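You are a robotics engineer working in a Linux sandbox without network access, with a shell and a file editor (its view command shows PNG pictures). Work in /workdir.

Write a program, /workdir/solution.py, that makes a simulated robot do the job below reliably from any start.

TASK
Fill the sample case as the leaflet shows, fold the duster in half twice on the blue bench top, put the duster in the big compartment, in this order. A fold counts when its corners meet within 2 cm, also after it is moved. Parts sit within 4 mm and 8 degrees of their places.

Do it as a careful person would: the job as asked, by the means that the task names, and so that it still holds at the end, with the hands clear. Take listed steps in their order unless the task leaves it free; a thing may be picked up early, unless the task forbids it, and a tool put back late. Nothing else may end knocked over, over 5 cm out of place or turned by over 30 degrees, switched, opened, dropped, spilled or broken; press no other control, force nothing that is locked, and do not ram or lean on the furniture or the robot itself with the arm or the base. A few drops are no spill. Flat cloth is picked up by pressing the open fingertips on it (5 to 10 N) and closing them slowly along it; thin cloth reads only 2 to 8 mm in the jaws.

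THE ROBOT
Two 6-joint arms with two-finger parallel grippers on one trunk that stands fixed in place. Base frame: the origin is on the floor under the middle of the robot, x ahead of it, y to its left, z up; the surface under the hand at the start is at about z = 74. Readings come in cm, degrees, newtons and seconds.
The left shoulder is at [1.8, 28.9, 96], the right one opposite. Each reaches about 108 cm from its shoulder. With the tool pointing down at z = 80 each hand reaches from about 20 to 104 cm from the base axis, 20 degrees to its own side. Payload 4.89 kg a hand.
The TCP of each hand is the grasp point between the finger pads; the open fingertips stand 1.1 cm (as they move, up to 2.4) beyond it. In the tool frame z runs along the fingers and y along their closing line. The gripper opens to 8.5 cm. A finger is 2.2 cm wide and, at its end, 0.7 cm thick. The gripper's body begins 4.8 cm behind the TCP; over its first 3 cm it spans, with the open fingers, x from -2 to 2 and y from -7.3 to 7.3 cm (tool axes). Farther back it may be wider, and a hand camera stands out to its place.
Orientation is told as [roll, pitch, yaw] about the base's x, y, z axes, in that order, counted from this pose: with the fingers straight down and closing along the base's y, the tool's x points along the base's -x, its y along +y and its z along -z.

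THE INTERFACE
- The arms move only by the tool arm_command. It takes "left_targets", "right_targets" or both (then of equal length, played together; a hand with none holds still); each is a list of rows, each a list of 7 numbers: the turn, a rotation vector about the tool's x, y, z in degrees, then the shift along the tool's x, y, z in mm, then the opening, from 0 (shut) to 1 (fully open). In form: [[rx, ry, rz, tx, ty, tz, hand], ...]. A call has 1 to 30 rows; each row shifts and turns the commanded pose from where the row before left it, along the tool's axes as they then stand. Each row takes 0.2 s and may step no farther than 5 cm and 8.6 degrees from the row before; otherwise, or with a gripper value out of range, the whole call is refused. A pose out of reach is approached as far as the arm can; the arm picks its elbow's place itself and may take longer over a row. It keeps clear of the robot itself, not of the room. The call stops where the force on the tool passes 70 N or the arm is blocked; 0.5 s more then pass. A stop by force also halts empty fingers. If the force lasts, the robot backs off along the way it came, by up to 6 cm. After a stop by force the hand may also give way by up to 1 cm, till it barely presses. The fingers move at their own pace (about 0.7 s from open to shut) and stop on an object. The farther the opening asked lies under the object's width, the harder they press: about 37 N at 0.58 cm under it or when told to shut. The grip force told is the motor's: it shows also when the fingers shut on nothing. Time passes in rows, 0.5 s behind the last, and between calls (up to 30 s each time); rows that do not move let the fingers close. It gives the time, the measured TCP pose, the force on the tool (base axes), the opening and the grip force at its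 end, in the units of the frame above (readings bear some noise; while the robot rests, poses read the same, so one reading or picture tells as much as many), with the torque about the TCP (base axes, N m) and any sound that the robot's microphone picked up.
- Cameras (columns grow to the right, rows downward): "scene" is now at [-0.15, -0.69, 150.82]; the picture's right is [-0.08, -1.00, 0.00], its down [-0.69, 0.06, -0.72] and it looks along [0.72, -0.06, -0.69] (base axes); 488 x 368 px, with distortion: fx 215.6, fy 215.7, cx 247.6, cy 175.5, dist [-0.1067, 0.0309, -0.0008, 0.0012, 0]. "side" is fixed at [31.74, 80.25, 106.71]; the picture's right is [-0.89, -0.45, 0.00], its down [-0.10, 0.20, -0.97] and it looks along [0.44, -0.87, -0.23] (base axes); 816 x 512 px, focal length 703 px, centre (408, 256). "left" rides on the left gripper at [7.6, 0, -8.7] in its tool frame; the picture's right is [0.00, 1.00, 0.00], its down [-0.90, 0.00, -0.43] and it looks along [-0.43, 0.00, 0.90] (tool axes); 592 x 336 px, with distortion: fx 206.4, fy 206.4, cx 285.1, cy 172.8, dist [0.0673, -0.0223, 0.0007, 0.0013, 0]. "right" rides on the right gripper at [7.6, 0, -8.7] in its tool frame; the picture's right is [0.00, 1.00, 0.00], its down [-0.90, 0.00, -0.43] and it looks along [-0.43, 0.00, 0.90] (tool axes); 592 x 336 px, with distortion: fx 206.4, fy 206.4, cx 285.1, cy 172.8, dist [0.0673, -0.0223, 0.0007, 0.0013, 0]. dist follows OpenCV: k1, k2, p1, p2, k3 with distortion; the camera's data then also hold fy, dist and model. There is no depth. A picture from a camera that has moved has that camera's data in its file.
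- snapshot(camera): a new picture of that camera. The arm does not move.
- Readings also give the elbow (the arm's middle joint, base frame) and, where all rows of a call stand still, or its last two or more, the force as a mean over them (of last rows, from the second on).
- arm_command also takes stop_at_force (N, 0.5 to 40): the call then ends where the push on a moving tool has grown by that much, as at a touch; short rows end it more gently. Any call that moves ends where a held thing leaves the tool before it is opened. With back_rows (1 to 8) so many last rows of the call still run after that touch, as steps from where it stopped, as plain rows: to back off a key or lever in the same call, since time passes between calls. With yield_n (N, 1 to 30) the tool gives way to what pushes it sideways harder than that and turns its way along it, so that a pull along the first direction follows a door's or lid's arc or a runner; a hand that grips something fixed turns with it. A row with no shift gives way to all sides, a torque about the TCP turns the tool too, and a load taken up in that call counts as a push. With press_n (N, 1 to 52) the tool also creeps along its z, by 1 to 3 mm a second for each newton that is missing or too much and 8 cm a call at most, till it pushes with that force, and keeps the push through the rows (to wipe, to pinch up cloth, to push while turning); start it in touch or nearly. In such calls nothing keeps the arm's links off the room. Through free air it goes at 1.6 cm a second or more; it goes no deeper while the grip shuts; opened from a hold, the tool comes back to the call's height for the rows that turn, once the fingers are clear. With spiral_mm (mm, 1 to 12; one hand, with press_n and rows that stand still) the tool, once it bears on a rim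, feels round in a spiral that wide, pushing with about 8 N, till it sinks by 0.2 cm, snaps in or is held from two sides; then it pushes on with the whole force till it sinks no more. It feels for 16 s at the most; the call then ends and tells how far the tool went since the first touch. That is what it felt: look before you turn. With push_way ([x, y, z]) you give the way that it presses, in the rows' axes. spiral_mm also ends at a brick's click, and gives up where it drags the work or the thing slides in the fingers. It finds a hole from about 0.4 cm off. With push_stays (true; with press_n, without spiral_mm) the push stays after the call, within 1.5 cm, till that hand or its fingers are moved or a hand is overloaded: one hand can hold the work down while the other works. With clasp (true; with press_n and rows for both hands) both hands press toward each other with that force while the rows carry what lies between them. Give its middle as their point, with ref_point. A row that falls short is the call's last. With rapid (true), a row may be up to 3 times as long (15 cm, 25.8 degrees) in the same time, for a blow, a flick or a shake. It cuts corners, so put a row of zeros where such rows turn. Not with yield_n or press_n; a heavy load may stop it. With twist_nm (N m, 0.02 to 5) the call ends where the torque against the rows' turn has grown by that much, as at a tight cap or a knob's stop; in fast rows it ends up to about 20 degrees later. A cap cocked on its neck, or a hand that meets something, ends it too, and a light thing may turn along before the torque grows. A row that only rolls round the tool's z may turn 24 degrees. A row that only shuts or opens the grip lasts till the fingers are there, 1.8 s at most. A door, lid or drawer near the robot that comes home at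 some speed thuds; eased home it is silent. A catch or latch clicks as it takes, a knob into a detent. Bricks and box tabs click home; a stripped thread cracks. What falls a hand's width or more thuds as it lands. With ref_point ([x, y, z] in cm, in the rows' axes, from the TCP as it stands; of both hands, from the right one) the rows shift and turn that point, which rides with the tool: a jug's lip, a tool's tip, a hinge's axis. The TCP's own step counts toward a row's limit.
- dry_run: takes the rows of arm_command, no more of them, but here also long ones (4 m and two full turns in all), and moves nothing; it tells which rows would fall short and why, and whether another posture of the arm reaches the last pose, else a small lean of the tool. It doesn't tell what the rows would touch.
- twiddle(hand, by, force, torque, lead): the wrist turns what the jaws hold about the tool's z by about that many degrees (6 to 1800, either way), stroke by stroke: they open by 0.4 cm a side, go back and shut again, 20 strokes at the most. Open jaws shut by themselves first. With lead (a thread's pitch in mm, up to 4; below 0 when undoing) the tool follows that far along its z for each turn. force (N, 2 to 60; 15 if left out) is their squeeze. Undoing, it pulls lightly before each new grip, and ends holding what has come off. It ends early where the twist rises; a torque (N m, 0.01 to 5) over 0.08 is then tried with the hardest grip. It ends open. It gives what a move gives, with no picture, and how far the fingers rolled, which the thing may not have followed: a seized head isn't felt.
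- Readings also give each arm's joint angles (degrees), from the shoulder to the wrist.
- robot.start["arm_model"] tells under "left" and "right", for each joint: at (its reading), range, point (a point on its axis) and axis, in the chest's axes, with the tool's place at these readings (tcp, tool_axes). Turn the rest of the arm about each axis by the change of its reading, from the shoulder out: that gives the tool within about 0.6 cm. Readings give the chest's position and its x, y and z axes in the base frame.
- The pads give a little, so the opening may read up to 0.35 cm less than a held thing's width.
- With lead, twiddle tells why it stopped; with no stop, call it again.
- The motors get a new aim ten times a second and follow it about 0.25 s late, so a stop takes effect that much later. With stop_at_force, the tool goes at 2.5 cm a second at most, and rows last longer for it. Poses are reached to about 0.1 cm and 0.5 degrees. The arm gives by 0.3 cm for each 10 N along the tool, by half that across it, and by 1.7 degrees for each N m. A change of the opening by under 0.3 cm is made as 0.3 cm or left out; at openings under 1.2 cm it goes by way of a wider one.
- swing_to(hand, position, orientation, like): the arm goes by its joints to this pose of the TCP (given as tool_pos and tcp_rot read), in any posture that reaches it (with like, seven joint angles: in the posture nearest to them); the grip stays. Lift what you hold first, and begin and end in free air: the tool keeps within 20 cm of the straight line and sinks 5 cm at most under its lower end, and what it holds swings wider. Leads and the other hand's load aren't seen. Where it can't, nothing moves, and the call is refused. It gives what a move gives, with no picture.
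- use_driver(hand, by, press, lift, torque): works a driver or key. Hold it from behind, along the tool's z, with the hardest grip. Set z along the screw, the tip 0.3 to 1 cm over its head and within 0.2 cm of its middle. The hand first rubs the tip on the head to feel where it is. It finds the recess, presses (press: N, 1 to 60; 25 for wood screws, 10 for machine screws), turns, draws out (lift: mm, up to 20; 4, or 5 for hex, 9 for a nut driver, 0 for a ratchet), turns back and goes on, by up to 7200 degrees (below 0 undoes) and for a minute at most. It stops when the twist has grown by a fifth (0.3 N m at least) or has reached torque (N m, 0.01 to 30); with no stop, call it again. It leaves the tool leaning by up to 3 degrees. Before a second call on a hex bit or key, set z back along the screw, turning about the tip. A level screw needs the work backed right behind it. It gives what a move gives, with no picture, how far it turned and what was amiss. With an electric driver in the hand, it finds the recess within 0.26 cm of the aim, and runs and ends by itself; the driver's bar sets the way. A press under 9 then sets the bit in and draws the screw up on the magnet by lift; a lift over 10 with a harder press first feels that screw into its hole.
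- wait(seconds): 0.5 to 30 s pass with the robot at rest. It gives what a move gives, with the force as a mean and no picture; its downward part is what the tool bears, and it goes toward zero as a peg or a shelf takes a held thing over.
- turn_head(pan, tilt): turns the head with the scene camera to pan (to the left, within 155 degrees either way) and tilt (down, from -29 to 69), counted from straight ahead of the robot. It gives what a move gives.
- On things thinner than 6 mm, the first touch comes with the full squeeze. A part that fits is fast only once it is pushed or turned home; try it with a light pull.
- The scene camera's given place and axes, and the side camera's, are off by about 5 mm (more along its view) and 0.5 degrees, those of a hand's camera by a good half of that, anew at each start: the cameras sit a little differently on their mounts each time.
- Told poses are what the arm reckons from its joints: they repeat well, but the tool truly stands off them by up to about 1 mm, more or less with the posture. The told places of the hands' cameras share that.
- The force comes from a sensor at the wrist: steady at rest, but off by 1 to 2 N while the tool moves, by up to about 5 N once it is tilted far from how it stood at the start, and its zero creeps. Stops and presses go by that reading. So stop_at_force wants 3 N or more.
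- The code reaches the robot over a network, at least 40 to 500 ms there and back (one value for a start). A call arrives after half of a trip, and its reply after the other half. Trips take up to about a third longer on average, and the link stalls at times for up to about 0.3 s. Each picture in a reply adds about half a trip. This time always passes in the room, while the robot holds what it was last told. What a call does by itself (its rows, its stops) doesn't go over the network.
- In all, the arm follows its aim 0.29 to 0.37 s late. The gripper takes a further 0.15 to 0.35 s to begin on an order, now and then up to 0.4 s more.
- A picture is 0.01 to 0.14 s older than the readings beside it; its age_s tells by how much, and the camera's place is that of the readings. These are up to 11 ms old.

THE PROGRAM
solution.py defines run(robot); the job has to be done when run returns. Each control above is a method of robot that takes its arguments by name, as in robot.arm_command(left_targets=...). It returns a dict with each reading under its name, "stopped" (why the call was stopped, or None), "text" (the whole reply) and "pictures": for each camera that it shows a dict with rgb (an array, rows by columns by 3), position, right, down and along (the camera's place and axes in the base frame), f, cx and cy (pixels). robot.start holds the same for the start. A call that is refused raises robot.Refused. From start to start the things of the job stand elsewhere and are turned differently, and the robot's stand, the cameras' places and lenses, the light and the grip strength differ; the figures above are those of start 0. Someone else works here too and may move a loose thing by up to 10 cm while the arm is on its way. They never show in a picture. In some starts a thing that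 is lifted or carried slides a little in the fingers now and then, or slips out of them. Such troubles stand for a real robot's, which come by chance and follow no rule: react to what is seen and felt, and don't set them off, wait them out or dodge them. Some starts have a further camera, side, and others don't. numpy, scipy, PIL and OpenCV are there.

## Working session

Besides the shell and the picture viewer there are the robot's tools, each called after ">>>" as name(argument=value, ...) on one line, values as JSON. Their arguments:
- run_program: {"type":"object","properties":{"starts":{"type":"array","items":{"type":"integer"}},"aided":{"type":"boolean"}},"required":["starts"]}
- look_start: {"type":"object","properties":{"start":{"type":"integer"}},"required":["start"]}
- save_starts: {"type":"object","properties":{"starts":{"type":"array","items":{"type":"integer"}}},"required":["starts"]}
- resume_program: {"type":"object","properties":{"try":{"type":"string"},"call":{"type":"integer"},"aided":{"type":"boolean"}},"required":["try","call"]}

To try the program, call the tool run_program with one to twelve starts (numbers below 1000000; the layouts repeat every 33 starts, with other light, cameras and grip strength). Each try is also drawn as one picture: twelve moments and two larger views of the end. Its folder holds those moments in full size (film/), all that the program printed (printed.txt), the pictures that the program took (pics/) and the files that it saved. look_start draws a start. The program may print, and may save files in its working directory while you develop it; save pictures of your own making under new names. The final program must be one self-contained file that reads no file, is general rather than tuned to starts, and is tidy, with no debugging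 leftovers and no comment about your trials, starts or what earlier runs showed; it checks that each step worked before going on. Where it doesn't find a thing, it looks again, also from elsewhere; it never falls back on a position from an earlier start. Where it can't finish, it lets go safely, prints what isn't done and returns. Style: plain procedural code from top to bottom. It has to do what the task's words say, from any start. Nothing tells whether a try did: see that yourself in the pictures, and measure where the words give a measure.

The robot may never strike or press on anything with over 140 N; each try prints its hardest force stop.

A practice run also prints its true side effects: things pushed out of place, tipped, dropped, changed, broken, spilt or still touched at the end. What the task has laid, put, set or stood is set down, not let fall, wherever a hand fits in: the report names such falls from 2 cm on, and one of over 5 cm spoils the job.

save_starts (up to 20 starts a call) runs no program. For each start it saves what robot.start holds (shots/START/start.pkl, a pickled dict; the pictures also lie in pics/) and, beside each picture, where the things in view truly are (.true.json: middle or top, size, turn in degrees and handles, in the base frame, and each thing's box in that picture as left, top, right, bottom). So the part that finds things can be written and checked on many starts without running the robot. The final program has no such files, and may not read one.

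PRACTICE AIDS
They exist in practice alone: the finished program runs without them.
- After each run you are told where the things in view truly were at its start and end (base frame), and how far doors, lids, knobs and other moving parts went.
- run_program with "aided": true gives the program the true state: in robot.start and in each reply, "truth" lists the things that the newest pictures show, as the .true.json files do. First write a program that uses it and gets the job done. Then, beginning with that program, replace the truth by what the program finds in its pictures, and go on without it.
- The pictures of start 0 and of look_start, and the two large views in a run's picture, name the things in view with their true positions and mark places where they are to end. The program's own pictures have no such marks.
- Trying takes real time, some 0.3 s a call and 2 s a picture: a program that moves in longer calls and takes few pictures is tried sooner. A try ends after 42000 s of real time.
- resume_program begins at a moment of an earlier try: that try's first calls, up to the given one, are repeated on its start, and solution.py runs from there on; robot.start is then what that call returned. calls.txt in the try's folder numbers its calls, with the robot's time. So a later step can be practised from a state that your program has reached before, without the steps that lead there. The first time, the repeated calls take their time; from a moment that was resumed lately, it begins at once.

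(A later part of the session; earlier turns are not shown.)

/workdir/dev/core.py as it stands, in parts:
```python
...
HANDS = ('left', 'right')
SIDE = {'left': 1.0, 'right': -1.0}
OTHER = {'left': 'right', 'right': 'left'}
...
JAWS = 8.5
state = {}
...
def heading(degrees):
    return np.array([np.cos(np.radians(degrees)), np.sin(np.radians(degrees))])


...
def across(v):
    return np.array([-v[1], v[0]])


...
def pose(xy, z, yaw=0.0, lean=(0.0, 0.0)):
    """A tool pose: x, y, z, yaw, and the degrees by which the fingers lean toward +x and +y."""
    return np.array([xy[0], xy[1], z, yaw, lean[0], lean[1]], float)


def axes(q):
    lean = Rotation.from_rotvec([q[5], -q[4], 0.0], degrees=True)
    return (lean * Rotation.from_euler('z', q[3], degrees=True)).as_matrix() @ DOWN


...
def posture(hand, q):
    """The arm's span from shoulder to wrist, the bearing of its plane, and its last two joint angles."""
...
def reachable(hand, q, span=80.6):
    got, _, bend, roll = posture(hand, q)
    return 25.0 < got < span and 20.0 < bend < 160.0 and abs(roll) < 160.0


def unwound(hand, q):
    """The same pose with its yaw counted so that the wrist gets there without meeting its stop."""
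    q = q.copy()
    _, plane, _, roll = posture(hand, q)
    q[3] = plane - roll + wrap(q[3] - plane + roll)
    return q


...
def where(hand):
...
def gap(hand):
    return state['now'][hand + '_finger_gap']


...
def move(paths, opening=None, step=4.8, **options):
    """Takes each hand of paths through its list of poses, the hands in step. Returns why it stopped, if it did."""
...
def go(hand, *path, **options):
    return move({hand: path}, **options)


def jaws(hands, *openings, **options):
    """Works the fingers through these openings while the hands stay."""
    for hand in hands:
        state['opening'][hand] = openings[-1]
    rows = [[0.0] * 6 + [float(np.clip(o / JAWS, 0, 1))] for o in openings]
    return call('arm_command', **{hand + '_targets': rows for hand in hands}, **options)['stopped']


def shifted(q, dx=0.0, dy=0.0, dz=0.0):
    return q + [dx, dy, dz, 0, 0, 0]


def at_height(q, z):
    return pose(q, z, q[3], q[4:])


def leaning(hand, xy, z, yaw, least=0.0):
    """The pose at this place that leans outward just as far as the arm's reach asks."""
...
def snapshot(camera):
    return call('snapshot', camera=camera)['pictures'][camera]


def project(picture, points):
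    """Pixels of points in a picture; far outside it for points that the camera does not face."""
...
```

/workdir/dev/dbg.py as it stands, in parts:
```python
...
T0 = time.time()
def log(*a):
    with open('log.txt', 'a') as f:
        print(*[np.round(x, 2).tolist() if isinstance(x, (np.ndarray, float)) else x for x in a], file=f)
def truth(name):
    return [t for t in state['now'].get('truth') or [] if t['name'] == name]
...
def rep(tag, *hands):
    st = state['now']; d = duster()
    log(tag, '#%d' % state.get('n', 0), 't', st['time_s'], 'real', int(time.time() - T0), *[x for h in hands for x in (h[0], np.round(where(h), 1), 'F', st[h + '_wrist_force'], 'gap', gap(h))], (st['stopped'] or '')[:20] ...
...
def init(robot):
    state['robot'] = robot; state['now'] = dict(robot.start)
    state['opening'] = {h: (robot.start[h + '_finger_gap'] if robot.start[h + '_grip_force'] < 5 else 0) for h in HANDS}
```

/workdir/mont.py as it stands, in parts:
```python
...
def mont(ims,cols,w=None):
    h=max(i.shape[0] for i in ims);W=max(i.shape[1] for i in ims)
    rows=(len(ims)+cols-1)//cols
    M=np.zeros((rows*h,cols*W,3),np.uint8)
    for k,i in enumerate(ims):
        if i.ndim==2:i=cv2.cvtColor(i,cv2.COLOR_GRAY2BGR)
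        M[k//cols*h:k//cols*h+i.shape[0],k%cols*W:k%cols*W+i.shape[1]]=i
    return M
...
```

```bash
cd /workdir; cat dev/dbg.py dev/cl0.py; echo ------; cat dev/e4.py; echo -----; cat dev/e5.py; cat vw.py mont.py summ.py
```

```text
import pickle, time, os
T0 = time.time()
def log(*a):
    with open('log.txt', 'a') as f:
        print(*[np.round(x, 2).tolist() if isinstance(x, (np.ndarray, float)) else x for x in a], file=f)
def truth(name):
    return [t for t in state['now'].get('truth') or [] if t['name'] == name]
def duster():
    t = truth('duster'); return t[0] if t else None
def tcorners():
    return np.array(duster()['own_corners'])
def rep(tag, *hands):
    st = state['now']; d = duster()
    log(tag, '#%d' % state.get('n', 0), 't', st['time_s'], 'real', int(time.time() - T0), *[x for h in hands for x in (h[0], np.round(where(h), 1), 'F', st[h + '_wrist_force'], 'gap', gap(h))], (st['stopped'] or '')[:20], d and (d['own_corners'], d['lies_open'], d.get('top_z')))
_call = call
def call(name, **kw):
    r = _call(name, **kw)
    state['n'] = state.get('n', 0) + 1
    if name == 'snapshot':
        pickle.dump({'pic': r['pictures'][kw['camera']], 'now': {k: v for k, v in state['now'].items() if k not in ('pictures', 'text', 'arm_model')}}, open('s%03d_%s.pkl' % (state['n'], kw['camera']), 'wb'))
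    if r.get('stopped'): log('   stopped:', r['stopped'][:150])
    return r
def init(robot):
    state['robot'] = robot; state['now'] = dict(robot.start)
    state['opening'] = {h: (robot.start[h + '_finger_gap'] if robot.start[h + '_grip_force'] < 5 else 0) for h in HANDS}

BENCH = 74.0
L = 28.0

def cloth_mask(rgb):
    f = rgb.astype(np.float32)
    return ((np.minimum(f[..., 0], f[..., 1]) - f[..., 2]) > 0.3 * f[..., 0] + 8).astype(np.uint8) * 255

def pinch_pose(hand, xy, inward, z=BENCH):
    """Closing line across the inward direction if the arm's reach allows."""
    outward = unit(np.asarray(xy[:2]) - shoulder(hand)[:2])
    best = None
    for turn in sorted(range(-90, 91, 5), key=abs):
        for flip in (0, 180):
            yaw = bearing(inward) + turn + flip
            way = heading(yaw) * np.sign(heading(yaw) @ outward)
            for lean in range(0, 41, 5):
                s, c = np.sin(np.radians(lean)), np.cos(np.radians(lean))
                back = 2.3 * s - 1.1 * c * min(1, lean / 10)
                q = pose(xy - way * back, z + 2.4 * c + 1.0 * s, yaw, way * lean)
                cam = -axes(q)[2, 0] * 7.6 - 0
                if reachable(hand, q) and reachable(hand, shifted(q, dz=5)):
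                    cost = abs(turn) / 45 + lean / 25 + (3 if axes(q)[2, 0] < -0.3 else 0) + abs(posture(hand, q)[3]) / 400
                    if best is None or cost < best[0]:
                        best = cost, q
                    break
    return None if best is None else best[1]

def pinch(hand, q, opening=3.5, force=7, n=5):
    p = where(hand)
    go(hand, *([at_height(p, 84)] if p[2] < 83 else []), shifted(q, dz=6), shifted(q, dz=0.3), opening=opening)
    way = axes(q).T @ [0, 0, -1.0]
    jaws([hand], opening, *np.linspace(opening, 0, n), 0, press_n=force, push_way=[float(v) for v in way])
    rep('pinch', hand)
    return gap(hand) > 0.1

def overview(hand, xy, z=104, yaw=0):
    p = where(hand)
    go(hand, *([at_height(p, 84)] if p[2] < 83 else []), leaning(hand, xy, z, yaw), opening=JAWS)
    pic = snapshot(hand); rep('view', hand)
    return pic

def park(hand):
    p = where(hand)
    go(hand, *([at_height(p, 86)] if p[2] < 85 else []), pose((55, 35 * SIDE[hand] + state['yc'] * 0.7), 100, 0))
------

def boundary_dist(pic, pts):
    m = plan_view(pic, cloth_mask(pic['rgb']), (50, -50), (70, 130), 0.2, 74.4) > 127
    d = cv2.distanceTransform(m.astype(np.uint8), cv2.DIST_L2, 5) * 0.2
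    out=[]
    for p in pts:
        i,j=int((p[0]-50)/0.2),int((p[1]+50)/0.2)
        yy,xx=np.mgrid[-15:16,-15:16]; disc=(yy**2+xx**2<=225)
        w=m[max(i-15,0):i+16,max(j-15,0):j+16]
        fill=(w*disc).sum()/disc.sum() if w.shape==disc.shape else 1
        c=unit([(w*disc*yy).sum(),(w*disc*xx).sum()]) if w.shape==disc.shape else np.array([1.,0])
        out.append((fill,c))
    return out

def spread(inw, xf, yc):
    a, b = where('left'), where('right')
    d = min(np.linalg.norm(a[:2] - b[:2]), 24)
    def hold(h, x, half, z):
        yaw = -90 * SIDE[h] + inw[h]
        return pose((x, yc + half * SIDE[h]), z, yaw, (15, -15 * SIDE[h]))
    move({h: [shifted(where(h), dz=8), hold(h, xf + 6, d / 2, 108)] for h in HANDS}); rep('lifted', *HANDS)
    move({h: [hold(h, xf + 6, 21, 108)] for h in HANDS}, step=1.0, stop_at_force=3); rep('stretched', *HANDS)
    half = (where('left')[1] - where('right')[1]) / 2 - 0.4
    log('half', half)
    snapshot('scene'); snapshot('left')
    move({h: [hold(h, xf + 6, half, 103), hold(h, xf + 22, half, 86), hold(h, xf + 33, half, 77.3)] for h in HANDS}, step=3); rep('laid', *HANDS)
    jaws(HANDS, 3.5)
    move({h: [shifted(where(h), dz=8, dy=3 * SIDE[h])] for h in HANDS})
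    park('right')
    return overview('left', (xf + 20, yc))

def run(robot):
    init(robot)
    case = truth('sample case')[0]; xf = truth('blue bench top')[0]['top'][0] - 38
    a = np.radians(case['yaw']); yin = case['centre'][1] + abs(14.5 * np.sin(a)) + abs(16.5 * np.cos(a)) + 4
    yc = state['yc'] = max(yin + 18, 5)
    c = tcorners()[:, :2]; cen = np.array(duster()['centre'])[:2]
    u = unit(cen - c[2])
    q = pinch_pose('left', c[2] + 2.2 * u, u)
    pinch('left', q)
    inw = {'left': 0 if heading(q[3]) @ u > 0 else 180}
    yaw = -110 + inw['left']
    go('left', shifted(q, dz=18), pose((xf + 10, yc - 16), 119, yaw), pose((xf + 10, yc - 16), 113, yaw))
    go('left', pose((xf + 18, yc + 8), 88, yaw), pose((xf + 22, yc + 22), 78, yaw), step=3); rep('kite', 'left')
    pic = overview('right', (xf + 16, yc - 8), 100)
    c = tcorners()[:, :2]; bd = boundary_dist(pic, c); log(bd)
    k = 1 if bd[1][0] < bd[3][0] else 3
    u = bd[k][1]
    q = pinch_pose('right', c[k] + 2.2 * u, u)
    pinch('right', q); inw['right'] = 0 if heading(q[3]) @ u > 0 else 180
    for it in range(3):
        pic = spread(inw, xf, yc)
        if duster()['lies_open'] > 0.95 or it == 2: break
        c = tcorners()[:, :2]; bd = boundary_dist(pic, c); log(bd)
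        k = min(range(4), key=lambda k: bd[k][0] + bd[(k + 1) % 4][0] + 0.004 * (c[k, 0] + c[(k + 1) % 4, 0]))
        pair = sorted([k, (k + 1) % 4], key=lambda i: -c[i, 1])
        for h, i in zip(HANDS, pair):
            u = bd[i][1]; q = pinch_pose(h, c[i] + 2.2 * u, u)
            pinch(h, q); inw[h] = 0 if heading(q[3]) @ u > 0 else 180
-----

def corner_dir(pic, p, rad=3.0):
    m = plan_view(pic, cloth_mask(pic['rgb']), (p[0]-rad, p[1]-rad), (2*rad+.05, 2*rad+.05), 0.1, 74.3) > 127
    n=m.shape[0]; yy,xx=np.mgrid[:n,:n]-rad*10; disc=yy**2+xx**2<=100*rad*rad
    return unit([(m*disc*yy).sum(),(m*disc*xx).sum()]), (m*disc).sum()/disc.sum()

def rel(tag):
    q=where('left'); log(tag, 'gap', gap('left'), 'rel', np.round(tcorners()-q[:3],1), 'tip in tool', np.round(axes(q).T@(tcorners()[K]-q[:3]),1), 'real', int(time.time()-T0))

def run(robot):
    global K
    init(robot)
    s=int(os.getcwd().split('start')[-1])
    opening,inside={3:(4,1.5),4:(3,1.0),5:(4,1.0),12:(3.5,2.5),20:(4,1.5),18:(3,1.0),7:(4,1.0),21:(3,1.5)}[s]
    cen = np.array(duster()['centre'])[:2]
    pic=overview('left',cen,92)
    c=tcorners()[:,:2]
    K=min(range(4),key=lambda k:corner_dir(pic,c[k])[1])
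    u,fill=corner_dir(pic,c[K]); log('corner',K,fill,opening,inside)
    yaw=wrap(bearing(u)-90,180)
    q=pose(c[K]+u*inside,76.4,yaw)
    pinch('left',q,opening); rel('pinched'); snapshot('left')
    look=pose((50,8),94,45,heading(45)*85)
    move({'left':[shifted(q,dz=15),pose((68,30),120,0)],'right':[where('right'),look]})
    call('wait',seconds=0.5); rel('hang'); snapshot('right')
    for lean,yaw in (((60,0),0),((60,0),90)):
        go('left',pose((68,30),120,yaw,lean)); call('wait',seconds=0.5); rel('lean %s %s'%(lean,yaw)); snapshot('right')
# usage: vw.py out cols width idxlist run1 run2 ...   (idx among the pictures taken after the start; 'all' or python slices)
import sys,cv2,glob,os,numpy as np
from mont import mont
out,cols,w,idx=sys.argv[1],int(sys.argv[2]),int(sys.argv[3]),sys.argv[4]
if os.path.exists(out): os.remove(out)
ims=[]
for r in sys.argv[5:]:
    fs=[f for f in sorted(glob.glob(f'{r}/pics/*.png')) if not os.path.basename(f).startswith('000')]
    sel=[]
    for t in idx.split(','):
        if t=='all': sel+=fs
        elif ':' in t: sel+=fs[slice(*[int(x) if x else None for x in t.split(':')])]
        elif -len(fs)<=int(t)<len(fs): sel.append(fs[int(t)])
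        else: sel.append(None)
    for f in sel:
        if f is None: ims.append(np.zeros((10,w,3),np.uint8)); continue
        i=cv2.imread(f); i=cv2.resize(i,(w,int(i.shape[0]*w/i.shape[1])),interpolation=cv2.INTER_AREA if w<i.shape[1] else cv2.INTER_CUBIC)
        cv2.putText(i,os.path.basename(r)+' '+os.path.basename(f)[:-4],(3,12),0,0.4,(0,0,255),1); ims.append(i)
cv2.imwrite(out,mont(ims,cols)); print(len(ims))
import sys,cv2,numpy as np
def mont(ims,cols,w=None):
    h=max(i.shape[0] for i in ims);W=max(i.shape[1] for i in ims)
    rows=(len(ims)+cols-1)//cols
    M=np.zeros((rows*h,cols*W,3),np.uint8)
    for k,i in enumerate(ims):
        if i.ndim==2:i=cv2.cvtColor(i,cv2.COLOR_GRAY2BGR)
        M[k//cols*h:k//cols*h+i.shape[0],k%cols*W:k%cols*W+i.shape[1]]=i
    return M
if __name__=='__main__':
    out=sys.argv[1];cols=int(sys.argv[2]);sc=float(sys.argv[3])
    ims=[]
    for f in sys.argv[4:]:
        i=cv2.imread(f);i=cv2.resize(i,None,fx=sc,fy=sc,interpolation=cv2.INTER_CUBIC if sc>1 else cv2.INTER_AREA)
        cv2.putText(i,f[-28:],(3,12),0,0.4,(0,255,255),1);ims.append(i)
    cv2.imwrite(out,mont(ims,cols))
import pickle,json,os
import numpy as np
for s in range(33):
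    d=pickle.load(open(f'shots/{s}/start.pkl','rb'))
    T={}
    things=[]
    for c in ['scene','left','right','side']:
        p=f'shots/{s}/pics/000_{c}.true.json'
        if os.path.exists(p):
            for t in json.load(open(p))['things']:
                k=(t['name'],tuple(t.get('centre',t.get('top'))))
                T[k]=t
    print(s,list(d['pictures']),d['left_tool_pos'],d['right_tool_pos'],d['chest position'],d['head pan, tilt'])
    ns=[]
    for k,t in T.items():
        if t['name']=='neon sample': ns.append((t['centre'][0],t['centre'][1],t['yaw'],t['size']))
        else: print('    ',t['name'],t.get('centre',t.get('top')),t.get('size'),t.get('yaw'),t.get('lies_open',''),t.get('top_z',''))
    a=np.array([n[:2] for n in ns]);print('    ',len(ns),a.min(0),a.max(0),set(tuple(n[3]) for n in ns))
```

```bash
cd /workdir; ls runs/003_start0 runs/003_start0/pics; python3 - <<'E'
import json
t=json.load(open('shots/0/pics/000_scene.true.json'))
for k,v in t.items():
    if k!='things': print(k,v)
for x in t['things']:
    print(x)
E
```

```text
runs/003_start0:
a_left.pkl
a_right.pkl
b_right.pkl
c_right.pkl
calls.txt
film
film.png
pics
printed.txt
solution.py

runs/003_start0/pics:
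000_left.json
000_left.png
000_right.json
000_right.png
000_scene.json
000_scene.png
000_side.json
000_side.png
002_left.json
002_left.png
003_right.json
003_right.png
006_right.json
006_right.png
008_right.json
008_right.png
time_s 0.0
{'name': 'sample case', 'centre': [81.7, 0.9, 75.1], 'size': [29.0, 33.0, 2.2], 'yaw': 165.0, 'tilt': 0, 'foot_top_z': [74.0, 76.2], 'box': [193, 148, 267, 196]}
{'name': 'neon sample', 'centre': [98.4, -38.3, 74.8], 'size': [1.2, 8.0, 1.5], 'yaw': -103.0, 'tilt': 0, 'foot_top_z': [74.0, 75.5], 'box': [297, 142, 300, 153]}
{'name': 'neon sample', 'centre': [71.1, -30.1, 74.8], 'size': [1.2, 8.0, 1.5], 'yaw': -85.0, 'tilt': 0, 'foot_top_z': [74.0, 75.5], 'box': [292, 175, 300, 188]}
{'name': 'neon sample', 'centre': [68.4, -22.5, 74.8], 'size': [1.2, 8.0, 1.5], 'yaw': -107.0, 'tilt': 0, 'foot_top_z': [74.0, 75.5], 'box': [280, 179, 284, 194]}
{'name': 'neon sample', 'centre': [67.7, -35.6, 74.8], 'size': [1.2, 8.0, 1.5], 'yaw': -75.0, 'tilt': 0, 'foot_top_z': [74.0, 75.5], 'box': [303, 179, 314, 193]}
{'name': 'neon sample', 'centre': [77.1, -41.9, 74.8], 'size': [1.2, 8.0, 1.5], 'yaw': 101.0, 'tilt': 0, 'foot_top_z': [74.0, 75.5], 'box': [311, 165, 320, 178]}
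{'name': 'neon sample', 'centre': [86.5, -34.9, 74.8], 'size': [1.2, 8.0, 1.5], 'yaw': -86.0, 'tilt': 0, 'foot_top_z': [74.0, 75.5], 'box': [294, 155, 301, 167]}
{'name': 'neon sample', 'centre': [81.4, -21.8, 74.8], 'size': [1.2, 8.0, 1.5], 'yaw': -87.0, 'tilt': 0, 'foot_top_z': [74.0, 75.5], 'box': [273, 163, 279, 175]}
{'name': 'neon sample', 'centre': [68.2, -42.1, 74.8], 'size': [1.2, 8.0, 1.5], 'yaw': 48.0, 'tilt': 0, 'foot_top_z': [74.0, 75.5], 'box': [316, 178, 325, 191]}
{'name': 'remote', 'centre': [99.2, -26.6, 74.8], 'size': [3.4, 8.0, 1.7], 'yaw': 173.0, 'tilt': 0, 'foot_top_z': [74.0, 75.7], 'box': [272, 144, 285, 151]}
{'name': 'battery pack', 'centre': [83.9, -28.3, 75.1], 'size': [3.0, 5.0, 2.2], 'yaw': 105.0, 'tilt': 0, 'foot_top_z': [74.0, 76.2], 'box': [282, 160, 292, 169]}
{'name': 'duster', 'centre': [82.5, 32.8, 76.4], 'corners': [[91.5, 28.5, 74.5], [83.6, 42.7, 75.2], [78.6, 42.4, 76.4], [83.4, 22.0, 74.1]], 'top_z': 82.3, 'own_corners': [[78.6, 42.4, 76.4], [83.4, 36.8, 74.1], [91.5, 28.5, 74.5], [81.4, 40.2, 76.4]], 'lies_open': 0.2, 'box': [151, 156, 192, 180]}
{'name': 'blue bench top', 'top': [94.0, 10.0, 74.0], 'size': [134.0, 66.0], 'yaw': -90.0}
{'name': 'big compartment', 'top': [87.2, 5.7, 74.5], 'size': [19.6, 19.6], 'yaw': 165.0}
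```

View /workdir/start0/pics/000_scene.png

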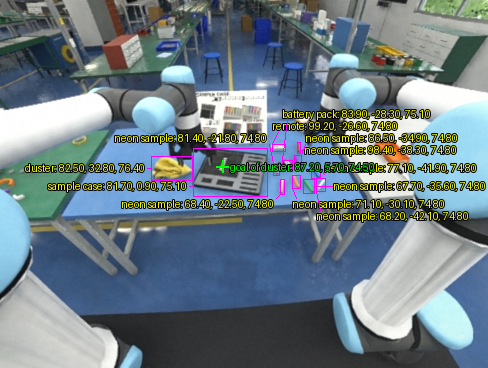

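```bash
cd /workdir; python3 - <<'E'
import pickle,numpy as np,cv2,sys
exec(open('dev/core.py').read())
from mont import mont
ims=[]
for n in ['a_left','a_right','b_right','c_right']:
    d=pickle.load(open(f'runs/003_start0/{n}.pkl','rb'))
    p=d if 'rgb' in d else d.get('pic',d)
    if 'rgb' not in p: print(p.keys()); p=list(p['pictures'].values())[0]
    print(n,np.round(p['position'],1),np.round(p['along'],2))
    ims.append(cv2.cvtColor(p['rgb'],cv2.COLOR_RGB2BGR))
cv2.imwrite('tmp/a.png',mont(ims,2))
E
```

```text
a_left [70.4 33.  98.5] [ 0.43  0.   -0.9 ]
a_right [ 68.4 -32.   98.6] [ 0.43  0.   -0.9 ]
b_right [66.   0.1 99.2] [ 0.58 -0.   -0.82]
c_right [80.7 -5.  94.8] [ 0.87  0.   -0.5 ]
```

View /workdir/tmp/a.png

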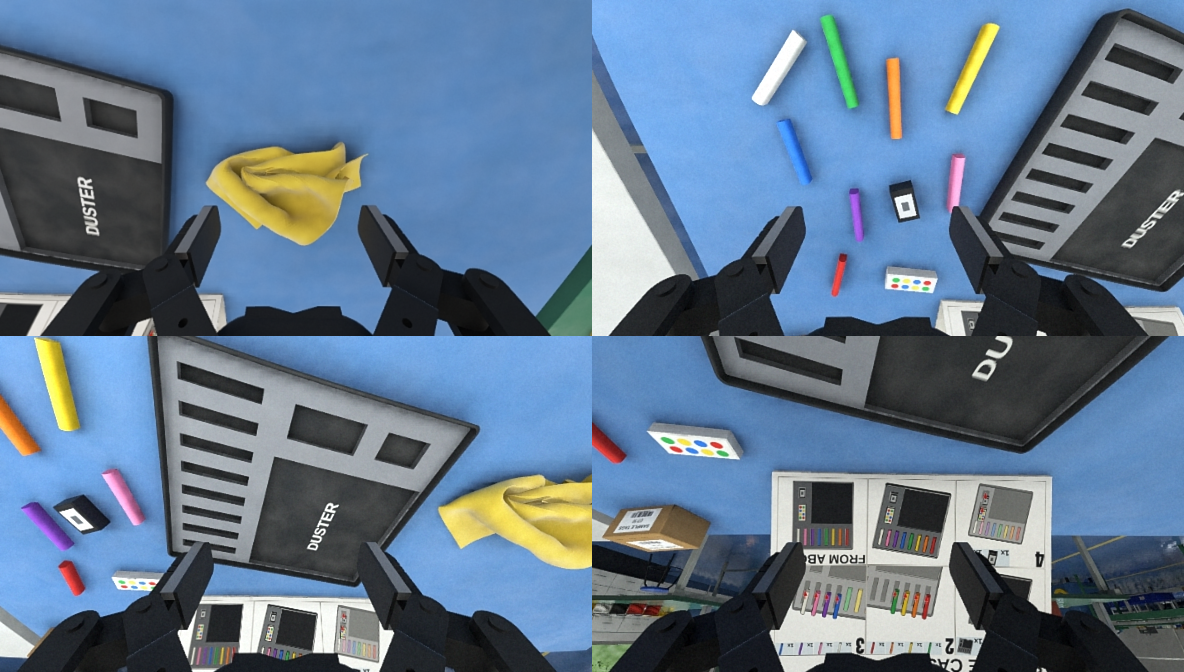

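```bash
cd /workdir; python3 - <<'E'
import pickle,numpy as np,cv2,sys
exec(open('dev/core.py').read())
from mont import mont
d=pickle.load(open(f'runs/003_start0/b_right.pkl','rb'))
p=d if 'rgb' in d else d.get('pic',d)
a=np.radians(165); ex=np.array([np.cos(a),np.sin(a)]); ey=across(ex)
S=25
u,v=np.meshgrid(np.arange(-17,17,1/S),np.arange(19,-19,-1/S))
P=np.array([81.7,0.9])+u[...,None]*ex+v[...,None]*ey
uv=project(p,np.dstack([P,np.full_like(u,75.5)])).astype(np.float32)
im=cv2.remap(cv2.cvtColor(p['rgb'],cv2.COLOR_RGB2BGR),uv[...,0],uv[...,1],cv2.INTER_CUBIC)
for k in range(-16,17,2):
    cv2.line(im,(int((k+17)*S),0),(int((k+17)*S),12),(0,0,255)); cv2.putText(im,str(k),(int((k+17)*S)-8,25),0,0.4,(0,0,255))
for k in range(-18,19,2):
    cv2.line(im,(0,int((19-k)*S)),(12,int((19-k)*S)),(0,0,255)); cv2.putText(im,str(k),(14,int((19-k)*S)+4),0,0.4,(0,0,255))
cv2.imwrite('tmp/a.png',im)
E
```

```text
(no output)
```

View /workdir/tmp/a.png

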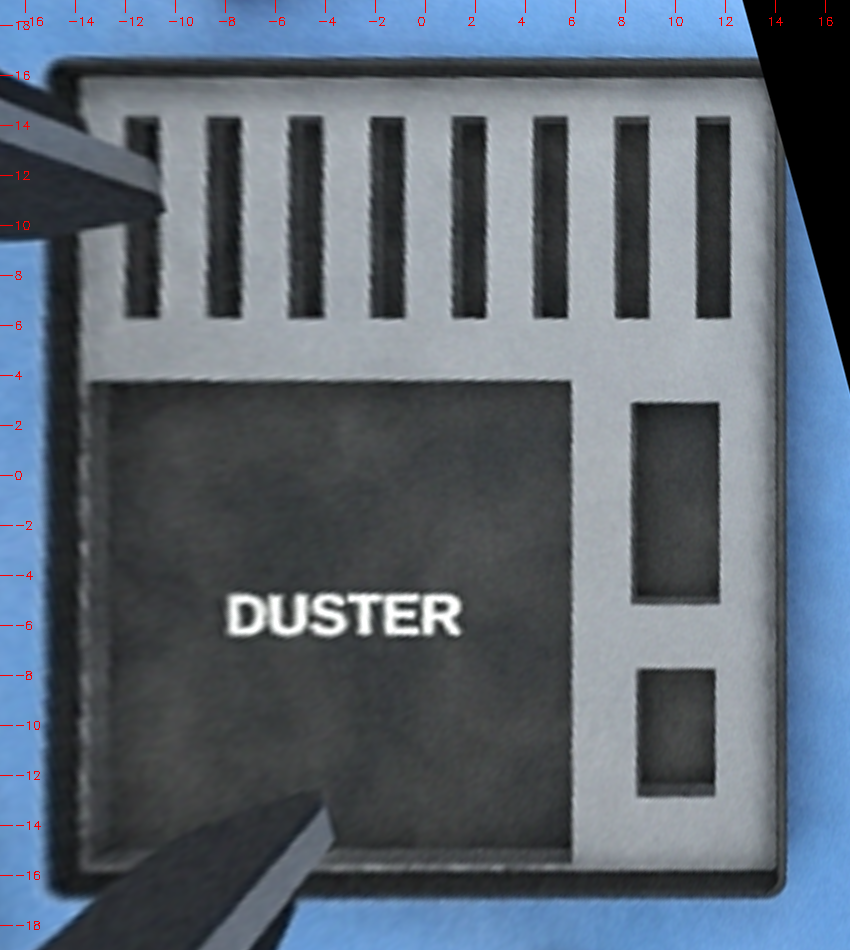

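```bash
cd /workdir; cat > dev/lay.py <<'E'
import pickle,json,os
import numpy as np
def layout(s):
    T={}
    for c in ['scene','left','right','side']:
        p=f'/workdir/shots/{s}/pics/000_{c}.true.json'
        if os.path.exists(p):
            for t in json.load(open(p))['things']:
                T[(t['name'],tuple(t.get('centre',t.get('top'))))]=t
    out={}
    for t in T.values(): out.setdefault(t['name'],[]).append(t)
    return out
E
python3 - <<'E'
import sys; sys.path.insert(0,'dev')
from lay import *
exec(open('dev/core.py').read())
PL=[(-11.4+3.257*k,10.3) for k in range(8)]+[(9.9,-1.1),(9.9,-10.3)]
def need(hand,xy,ax,slide):
    # min pitch lean
    for lean in range(0,61,5):
        for sg in (1,-1):
            for off in (0,slide,-slide):
                for flip in (0,180):
                    d=heading(ax)*sg
                    q=pose(xy+heading(ax)*off-d*(2.3*np.sin(np.radians(lean))),77.5,ax+flip,d*lean)
                    if reachable(hand,q) and reachable(hand,shifted(q,dz=3)): return lean
    return 99
for s in range(33):
    Lo=layout(s); c=Lo['sample case'][0]; a=c['yaw']; ex=heading(a); ey=across(ex)
    parts=Lo['neon sample']+Lo.get('remote',[])+Lo.get('battery pack',[])
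    pk=[(need('left',np.array(p['centre'][:2]),p['yaw']+90,0),need('right',np.array(p['centre'][:2]),p['yaw']+90,0)) for p in parts]
    pl=[(need('left',np.array(c['centre'][:2])+u*ex+v*ey,a+90,0),need('right',np.array(c['centre'][:2])+u*ex+v*ey,a+90,0)) for u,v in PL]
    f=lambda l:' '.join('%2s/%-2s'%tuple('-' if x==99 else x for x in p) for p in l)
    print('%2d'%s,c['centre'][:2],a,'\n     pick',f(pk),'\n     plac',f(pl))
E
```

```text
 0 [81.7, 0.9] 165.0 
     pick  -/5  25/0   0/0   -/0   -/0   -/0  25/0  40/0   -/35  -/0  
     plac  -/0   -/0  20/0   0/0   0/0   0/0   0/0   0/0   0/0   0/0 
 1 [77.6, 3.5] 176.0 
     pick  -/35  -/0   5/0   -/0   -/0   0/0  10/0   -/10  -/0   -/0  
     plac 30/0  10/0   0/0   0/0   0/0   0/0   0/0   0/0   0/0   0/0 
 2 [87.3, -7.3] 86.0 
     pick  -/-   -/0   -/0   -/0   -/0   -/0   -/0   -/0   -/0   -/0  
     plac  5/0   0/0   0/0   0/0   0/0   0/0   0/0   0/0   5/10 25/35
 3 [83.3, 12.6] -93.0 
     pick 30/0   0/0   0/0  35/0  15/0  50/0   0/0  40/0   -/0   -/0  
     plac  0/-   0/-   5/-   5/50  5/35 10/30 10/20 15/15  0/0   0/0 
 4 [79.9, 1.5] 82.0 
     pick 20/0  10/0  15/0   -/0   -/0   -/0   -/10  0/0   -/0   -/20 
     plac  0/0   0/0   0/0   0/0   0/0   0/0   0/0   0/0   0/10  5/30
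 5 [78.0, 2.9] -86.0 
     pick 15/0   -/0   0/0   -/0  10/0   -/0   -/0   -/0  25/0   -/5  
     plac  0/25  0/20  0/15  0/10  5/10 10/5  15/0  20/0   0/0   0/0 
 6 [79.7, 0.2] -98.0 
     pick  -/0   -/0   0/0  25/0   -/0   0/0   -/0  20/0   -/0   -/20 
     plac  5/30  5/25  5/15 10/10 10/5  15/0  20/0  20/0   0/0   0/0 
 7 [80.0, -8.9] 107.0 
     pick  -/0  10/0   -/0  55/0   -/0   -/0   -/0   -/0   -/0   -/0  
     plac 15/0   0/0   0/0   0/0   0/0   0/0   0/0   0/0   0/0   0/5 
 8 [79.2, -2.4] 7.0 
     pick  -/0  30/0  10/0   -/0   -/0   -/0   -/0  35/0   -/0   -/0  
     plac  0/0   0/0   0/0   0/0   0/0   0/5   0/20  0/50 15/10 35/0 
 9 [82.2, 0.7] -91.0 
     pick 20/0   -/0  55/0   -/0   -/0   0/0   -/0  15/0   -/0   -/0  
     plac  5/35  5/30 10/20 10/20 15/15 20/10 25/5  30/5   0/0   0/0 
10 [86.1, -5.6] -87.0 
     pick  -/0   -/0   -/20  -/0   -/0   -/0   -/0  45/0   -/0   -/0  
     plac 15/30 20/25 25/25 30/20 40/15 55/15  -/10  -/10 25/0   5/0 
11 [76.8, 5.5] -90.0 
     pick 20/0   -/0  15/0  10/0  45/0   0/0   -/5  30/0   -/0   -/0  
     plac  0/30  0/25  0/15  0/10  0/5   0/5   5/0  10/0   0/0   0/0 
12 [81.0, 3.4] -5.0 
     pick  0/0  45/0  20/0   -/0   -/0   -/0   -/30  0/0   -/0   -/0  
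     plac  0/0   0/0   0/0   0/10  0/15  0/25  0/40 10/-  20/20 45/0 
13 [83.1, 4.8] -89.0 
     pick  0/0  30/0  55/0   -/0  10/0   -/0   -/0  10/0  45/0   -/5  
     plac  0/-   5/40  5/30 10/25 15/20 15/15 20/15 25/10  0/0   0/0 
14 [79.6, 16.0] -91.0 
     pick  0/0  35/0  35/0   0/0  25/0   0/0   0/0  30/0   -/20  -/30 
     plac  0/-   0/-   0/-   0/45  0/30  0/25  0/20  5/15  0/0   0/0 
15 [79.5, 2.5] 4.0 
     pick  -/0  15/0  20/0   -/0   -/0   -/-   -/0  25/0   -/-   -/0  
     plac  0/0   0/0   0/0   0/0   0/10  0/20  0/35  0/-  10/20 30/0 
16 [82.3, -21.3] 87.0 
     pick  -/0   -/0   -/0   -/0   -/0   -/10  -/0   -/0   -/5   -/0  
     plac 30/0  20/0  10/0   5/0   0/0   0/0   0/0   0/0  10/0  35/5 
17 [82.2, -0.5] 93.0 
     pick  -/0   -/0   -/0  40/0   0/0   -/0   -/0   -/0   -/0   -/25 
     plac  0/0   0/0   0/0   0/0   0/0   0/0   0/0   0/0   0/5   5/25
18 [80.9, -7.4] -93.0 
     pick  -/0  20/0   5/0   -/0   -/0   -/0   -/0  30/0   -/45  -/0  
     plac 10/20 10/15 15/10 20/5  25/0  30/0  40/0   -/0  10/0   0/0 
19 [79.8, 4.3] -88.0 
     pick  -/25  -/0   -/15  0/0   -/0  20/0   -/0  20/0   -/0   -/-  
     plac  0/35  0/25  0/20  5/15  5/15 10/10 15/5  20/5   0/0   0/0 
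20 [80.4, -29.0] -89.0 
     pick  -/0   -/0   -/0   -/0   -/0   -/0   -/0   -/0   -/0   -/-  
     plac 45/0   -/0   -/0   -/0   -/0   -/0   -/0   -/0   -/0   -/0 
21 [78.7, 8.3] -100.0 
     pick 10/0  15/0   -/45  -/0   0/0   -/0  25/0   -/0   -/0   -/0  
     plac  0/-   0/45  0/30  0/20  0/15  5/5   5/0  10/0   0/0   0/0 
22 [77.4, 7.6] -174.0 
     pick  -/0   0/0   0/0   5/0   5/0   -/0  10/0   0/0   -/0  30/0  
     plac 15/15  5/0   0/0   0/0   0/0   0/0   0/0   0/0   0/0   0/0 
23 [82.0, 22.6] 2.0 
     pick 25/0   0/0   5/0   0/0   0/0   -/0   0/0   0/0  20/10 45/0  
     plac  0/25  0/35  0/50  0/-   0/-   0/-   0/-   0/-   0/-   0/- 
24 [87.0, 3.2] -98.0 
     pick  -/5   -/0  30/0   -/0   -/0   -/-   -/0  20/0   -/0   -/0  
     plac 15/-  15/-  20/-  20/35 25/30 25/20 30/15 35/15  5/0   0/0 
25 [81.0, -5.0] 175.0 
     pick  -/-   -/0   -/0   -/-   -/0   -/0   -/0   -/0  45/0   -/0  
     plac  -/0   -/0  35/0  20/0   5/0   0/0   0/0   0/0   0/0   0/0 
26 [82.0, 8.4] -92.0 
     pick 40/0   -/0  15/0   -/0   -/0   0/0  30/0   0/0   -/5   -/-  
     plac  0/-   0/-   5/40  5/30  5/25 10/20 15/15 15/10  0/0   0/0 
27 [84.0, 11.2] -84.0 
     pick 25/0   -/0  15/0   -/0  15/0   -/40  0/0  40/0   -/20 50/0  
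     plac  0/-   0/-   5/-   5/45 10/35 15/30 15/25 20/20  0/0   0/0 
28 [80.6, 9.9] -89.0 
     pick  -/0   -/0   0/0  15/0   -/0   -/10  0/0   0/0   -/0  35/0  
     plac  0/-   0/50  0/35  0/30  5/25  5/20 10/15 15/10  0/0   0/0 
29 [79.3, 3.1] -93.0 
     pick  -/0   -/0   -/0   -/5  35/0   -/0   -/0   0/0  40/0   -/5  
     plac  0/35  0/25  0/20  5/15  5/10 10/5  15/0  20/0   0/0   0/0 
30 [77.0, 1.8] -2.0 
     pick  -/0   -/0   0/0   -/20  -/0   -/-   -/0   0/0  30/0   -/0  
     plac  0/0   0/0   0/0   0/0   0/0   0/10  0/20  0/35  0/5  20/0 
31 [80.8, 11.0] 163.0 
     pick  0/0  20/0   0/0   -/0   0/0   -/0   -/0  10/0   -/0   -/20 
     plac  -/5   0/0   0/0   0/0   0/0   0/0   0/0   0/0   0/0   0/10
32 [82.7, 3.9] -96.0 
     pick  -/0  20/0   0/0  35/0   -/0   -/0  10/0   -/0   -/5   -/0  
     plac  5/-   5/40 10/30 10/25 15/20 15/15 20/10 25/5   0/0   0/0 
```

```bash
cd /workdir; cat > dev/p1.py <<'E'

BENCH = 74.0
FOAM = 75.4
FLOOR = 74.5
NAMES = ['red', 'orange', 'yellow', 'green', 'blue', 'purple', 'pink', 'white', 'battery', 'remote']
SIZE = {n: (1.2, 8.0, 1.5) for n in NAMES[:8]}; SIZE['battery'] = (3.0, 5.0, 2.2); SIZE['remote'] = (3.4, 8.0, 1.7)
PLACE = {n: (-11.4 + 22.8 / 7 * k, 10.3) for k, n in enumerate(NAMES[:8])}; PLACE['battery'] = (9.9, -10.3); PLACE['remote'] = (9.9, -1.1)

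def finger_length(opening):
    return np.sqrt(5.715 ** 2 - (opening / 2 - 0.6) ** 2) - 3.285

def grip(xy, z, yaw, opening, pitch=0.0, roll=0.0):
    q = pose(xy, z, yaw, heading(yaw) * pitch + across(heading(yaw)) * roll)
    R = axes(q)
    q[:3] -= finger_length(opening) * R[:, 2]
    q[2] += 1.1 * abs(R[2, 0]) + (opening / 2 + 0.7) * abs(R[2, 1])
    return q

def drawn_back(q, d):
    return shifted(q, *(-d * axes(q)[:, 2]))

def ways(hand, xy, axis, pitch):
    out = [grip(xy, 75, axis + f, 2, pitch) for f in (0, 180)]
    out = [q for q in out if reachable(hand, q) and reachable(hand, shifted(q, dz=5)) and reachable(hand, drawn_back(q, 10))]
    return sorted(out, key=lambda q: abs(posture(hand, q)[3]))

def tpart(name):
    al = state['all']
    return al[name]

def refresh():
    T = state['now'].get('truth') or []
    st = [t for t in T if t['name'] == 'neon sample']
    al = state.setdefault('all', {})
    if len(st) == 8:
        for n, t in zip(NAMES, st): al[n] = t
    for t in T:
        if t['name'] == 'remote': al['remote'] = t
        if t['name'] == 'battery pack': al['battery'] = t
        if t['name'] == 'sample case': al['case'] = t

def park(hand):
    p = where(hand)
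    go(hand, *([at_height(p, 90)] if p[2] < 88 else []), pose((52, 55 * SIDE[hand]), 100, 0))

def run(robot):
    init(robot); refresh()
    move({'left': [pose((76, 17), 112, 0, (8, 0))], 'right': [pose((76, -30), 112, 0, (8, 0))]}, opening=JAWS)
    snapshot('left'); refresh(); snapshot('right'); refresh(); rep('survey', *HANDS)
    case = state['all']['case']; c = np.array(case['centre'][:2]); ex = heading(case['yaw'])
    park('left'); active = 'right'
    s = int(os.getcwd().split('start')[-1])
    h0 = [0.5, 0.65, 0.8][s % 3]
    for name in NAMES:
        if name not in state['all']: log(name, 'unseen'); continue
        t = state['all'][name]; xy = np.array(t['centre'][:2]); axis = t['yaw'] + 90
        goal = c + PLACE[name][0] * ex + PLACE[name][1] * across(ex)
        plan = None
        for pitch in (0, 5, 10, -5, 15, -10, 20, -15, 25, -20, 30, -25):
            for hand in (active, OTHER[active]):
                a, b = ways(hand, xy, axis, pitch), ways(hand, goal, case['yaw'] + 90, pitch)
                if a and b and plan is None: plan = hand, pitch, a[0][3], b[0][3]
        log(name, 'plan', plan)
        if plan is None: continue
        hand, pitch, ya, yb = plan
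        if hand != active: park(active); active = hand
        w = SIZE[name][0]
        q = grip(xy, BENCH + h0, ya, w, pitch)
        p = where(hand)
        go(hand, *([at_height(p, 86)] if p[2] < 85 else []), drawn_back(q, 10), opening=w + 1.8)
        log('  res', where(hand) - unwound(hand, drawn_back(q, 10)))
        snapshot(hand)
        go(hand, drawn_back(q, 2)); go(hand, q, stop_at_force=5)
        log('  res', where(hand) - unwound(hand, q))
        jaws([hand], 0.0)
        g = where(hand); off = axes(g).T @ (np.append(xy, BENCH) - g[:3]); off[1] = 0
        log('  gap', gap(hand), state['now'][hand + '_grip_force'], 'off', off)
        r = pose((0, 0), 0, yb, heading(yb) * pitch); r[:3] = np.append(goal, FOAM) - axes(r) @ off
        go(hand, shifted(g, dz=4.2), shifted(r, *(heading(yb) * 2), 2.8))
        snapshot(hand); state['held'] = off
        log('  hover gap', gap(hand), where(hand) - unwound(hand, shifted(r, *(heading(yb) * 2), 2.8)), [ (t['centre'], t['yaw'], t['tilt']) for t in state['now']['truth'] if t['name'] in ('neon sample','remote','battery pack') and t['centre'][2] > 77])
        go(hand, shifted(r, dz=0.9), shifted(r, dz=0.4))
        log('  res', where(hand) - unwound(hand, shifted(r, dz=0.4)))
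        st = go(hand, shifted(r, dz=-1.2), step=0.2, stop_at_force=4)
        log('  down', where(hand)[2] - r[2], state['now'][hand + '_wrist_force'])
        if where(hand)[2] - r[2] > -0.3:
            way = [float(v) for v in axes(where(hand)).T @ [0, 0, -1.0]]
            jaws([hand], 0, 0, press_n=6, spiral_mm=4, push_way=way)
            log('  spiral', where(hand)[:3] - r[:3], state['now'][hand + '_wrist_force'], state['now']['text'][:300].replace('\n', ' | '))
        jaws([hand], w + 1.0)
        p = where(hand)
        go(hand, shifted(p, dz=2), drawn_back(shifted(p, dz=2), 7))
        snapshot(hand)
        near = min([t for t in state['now']['truth'] if t['name'] in ('neon sample', 'remote', 'battery pack')], key=lambda t: np.linalg.norm(np.array(t['centre'][:2]) - goal))
        d = np.array(near['centre'][:2]) - goal
        log('  placed', np.array([d @ ex, d @ across(ex)]), near['foot_top_z'], near['tilt'], 'case', [t['centre'] for t in truth('sample case')], 't', state['now']['time_s'], int(time.time() - T0))
    go(active, shifted(where(active), dz=8), leaning(active, c + [3, 0], 104, 0), opening=JAWS); snapshot(active)
E
cat dev/core.py dev/dbg.py dev/p1.py > solution.py
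```

```text
(no output)
```

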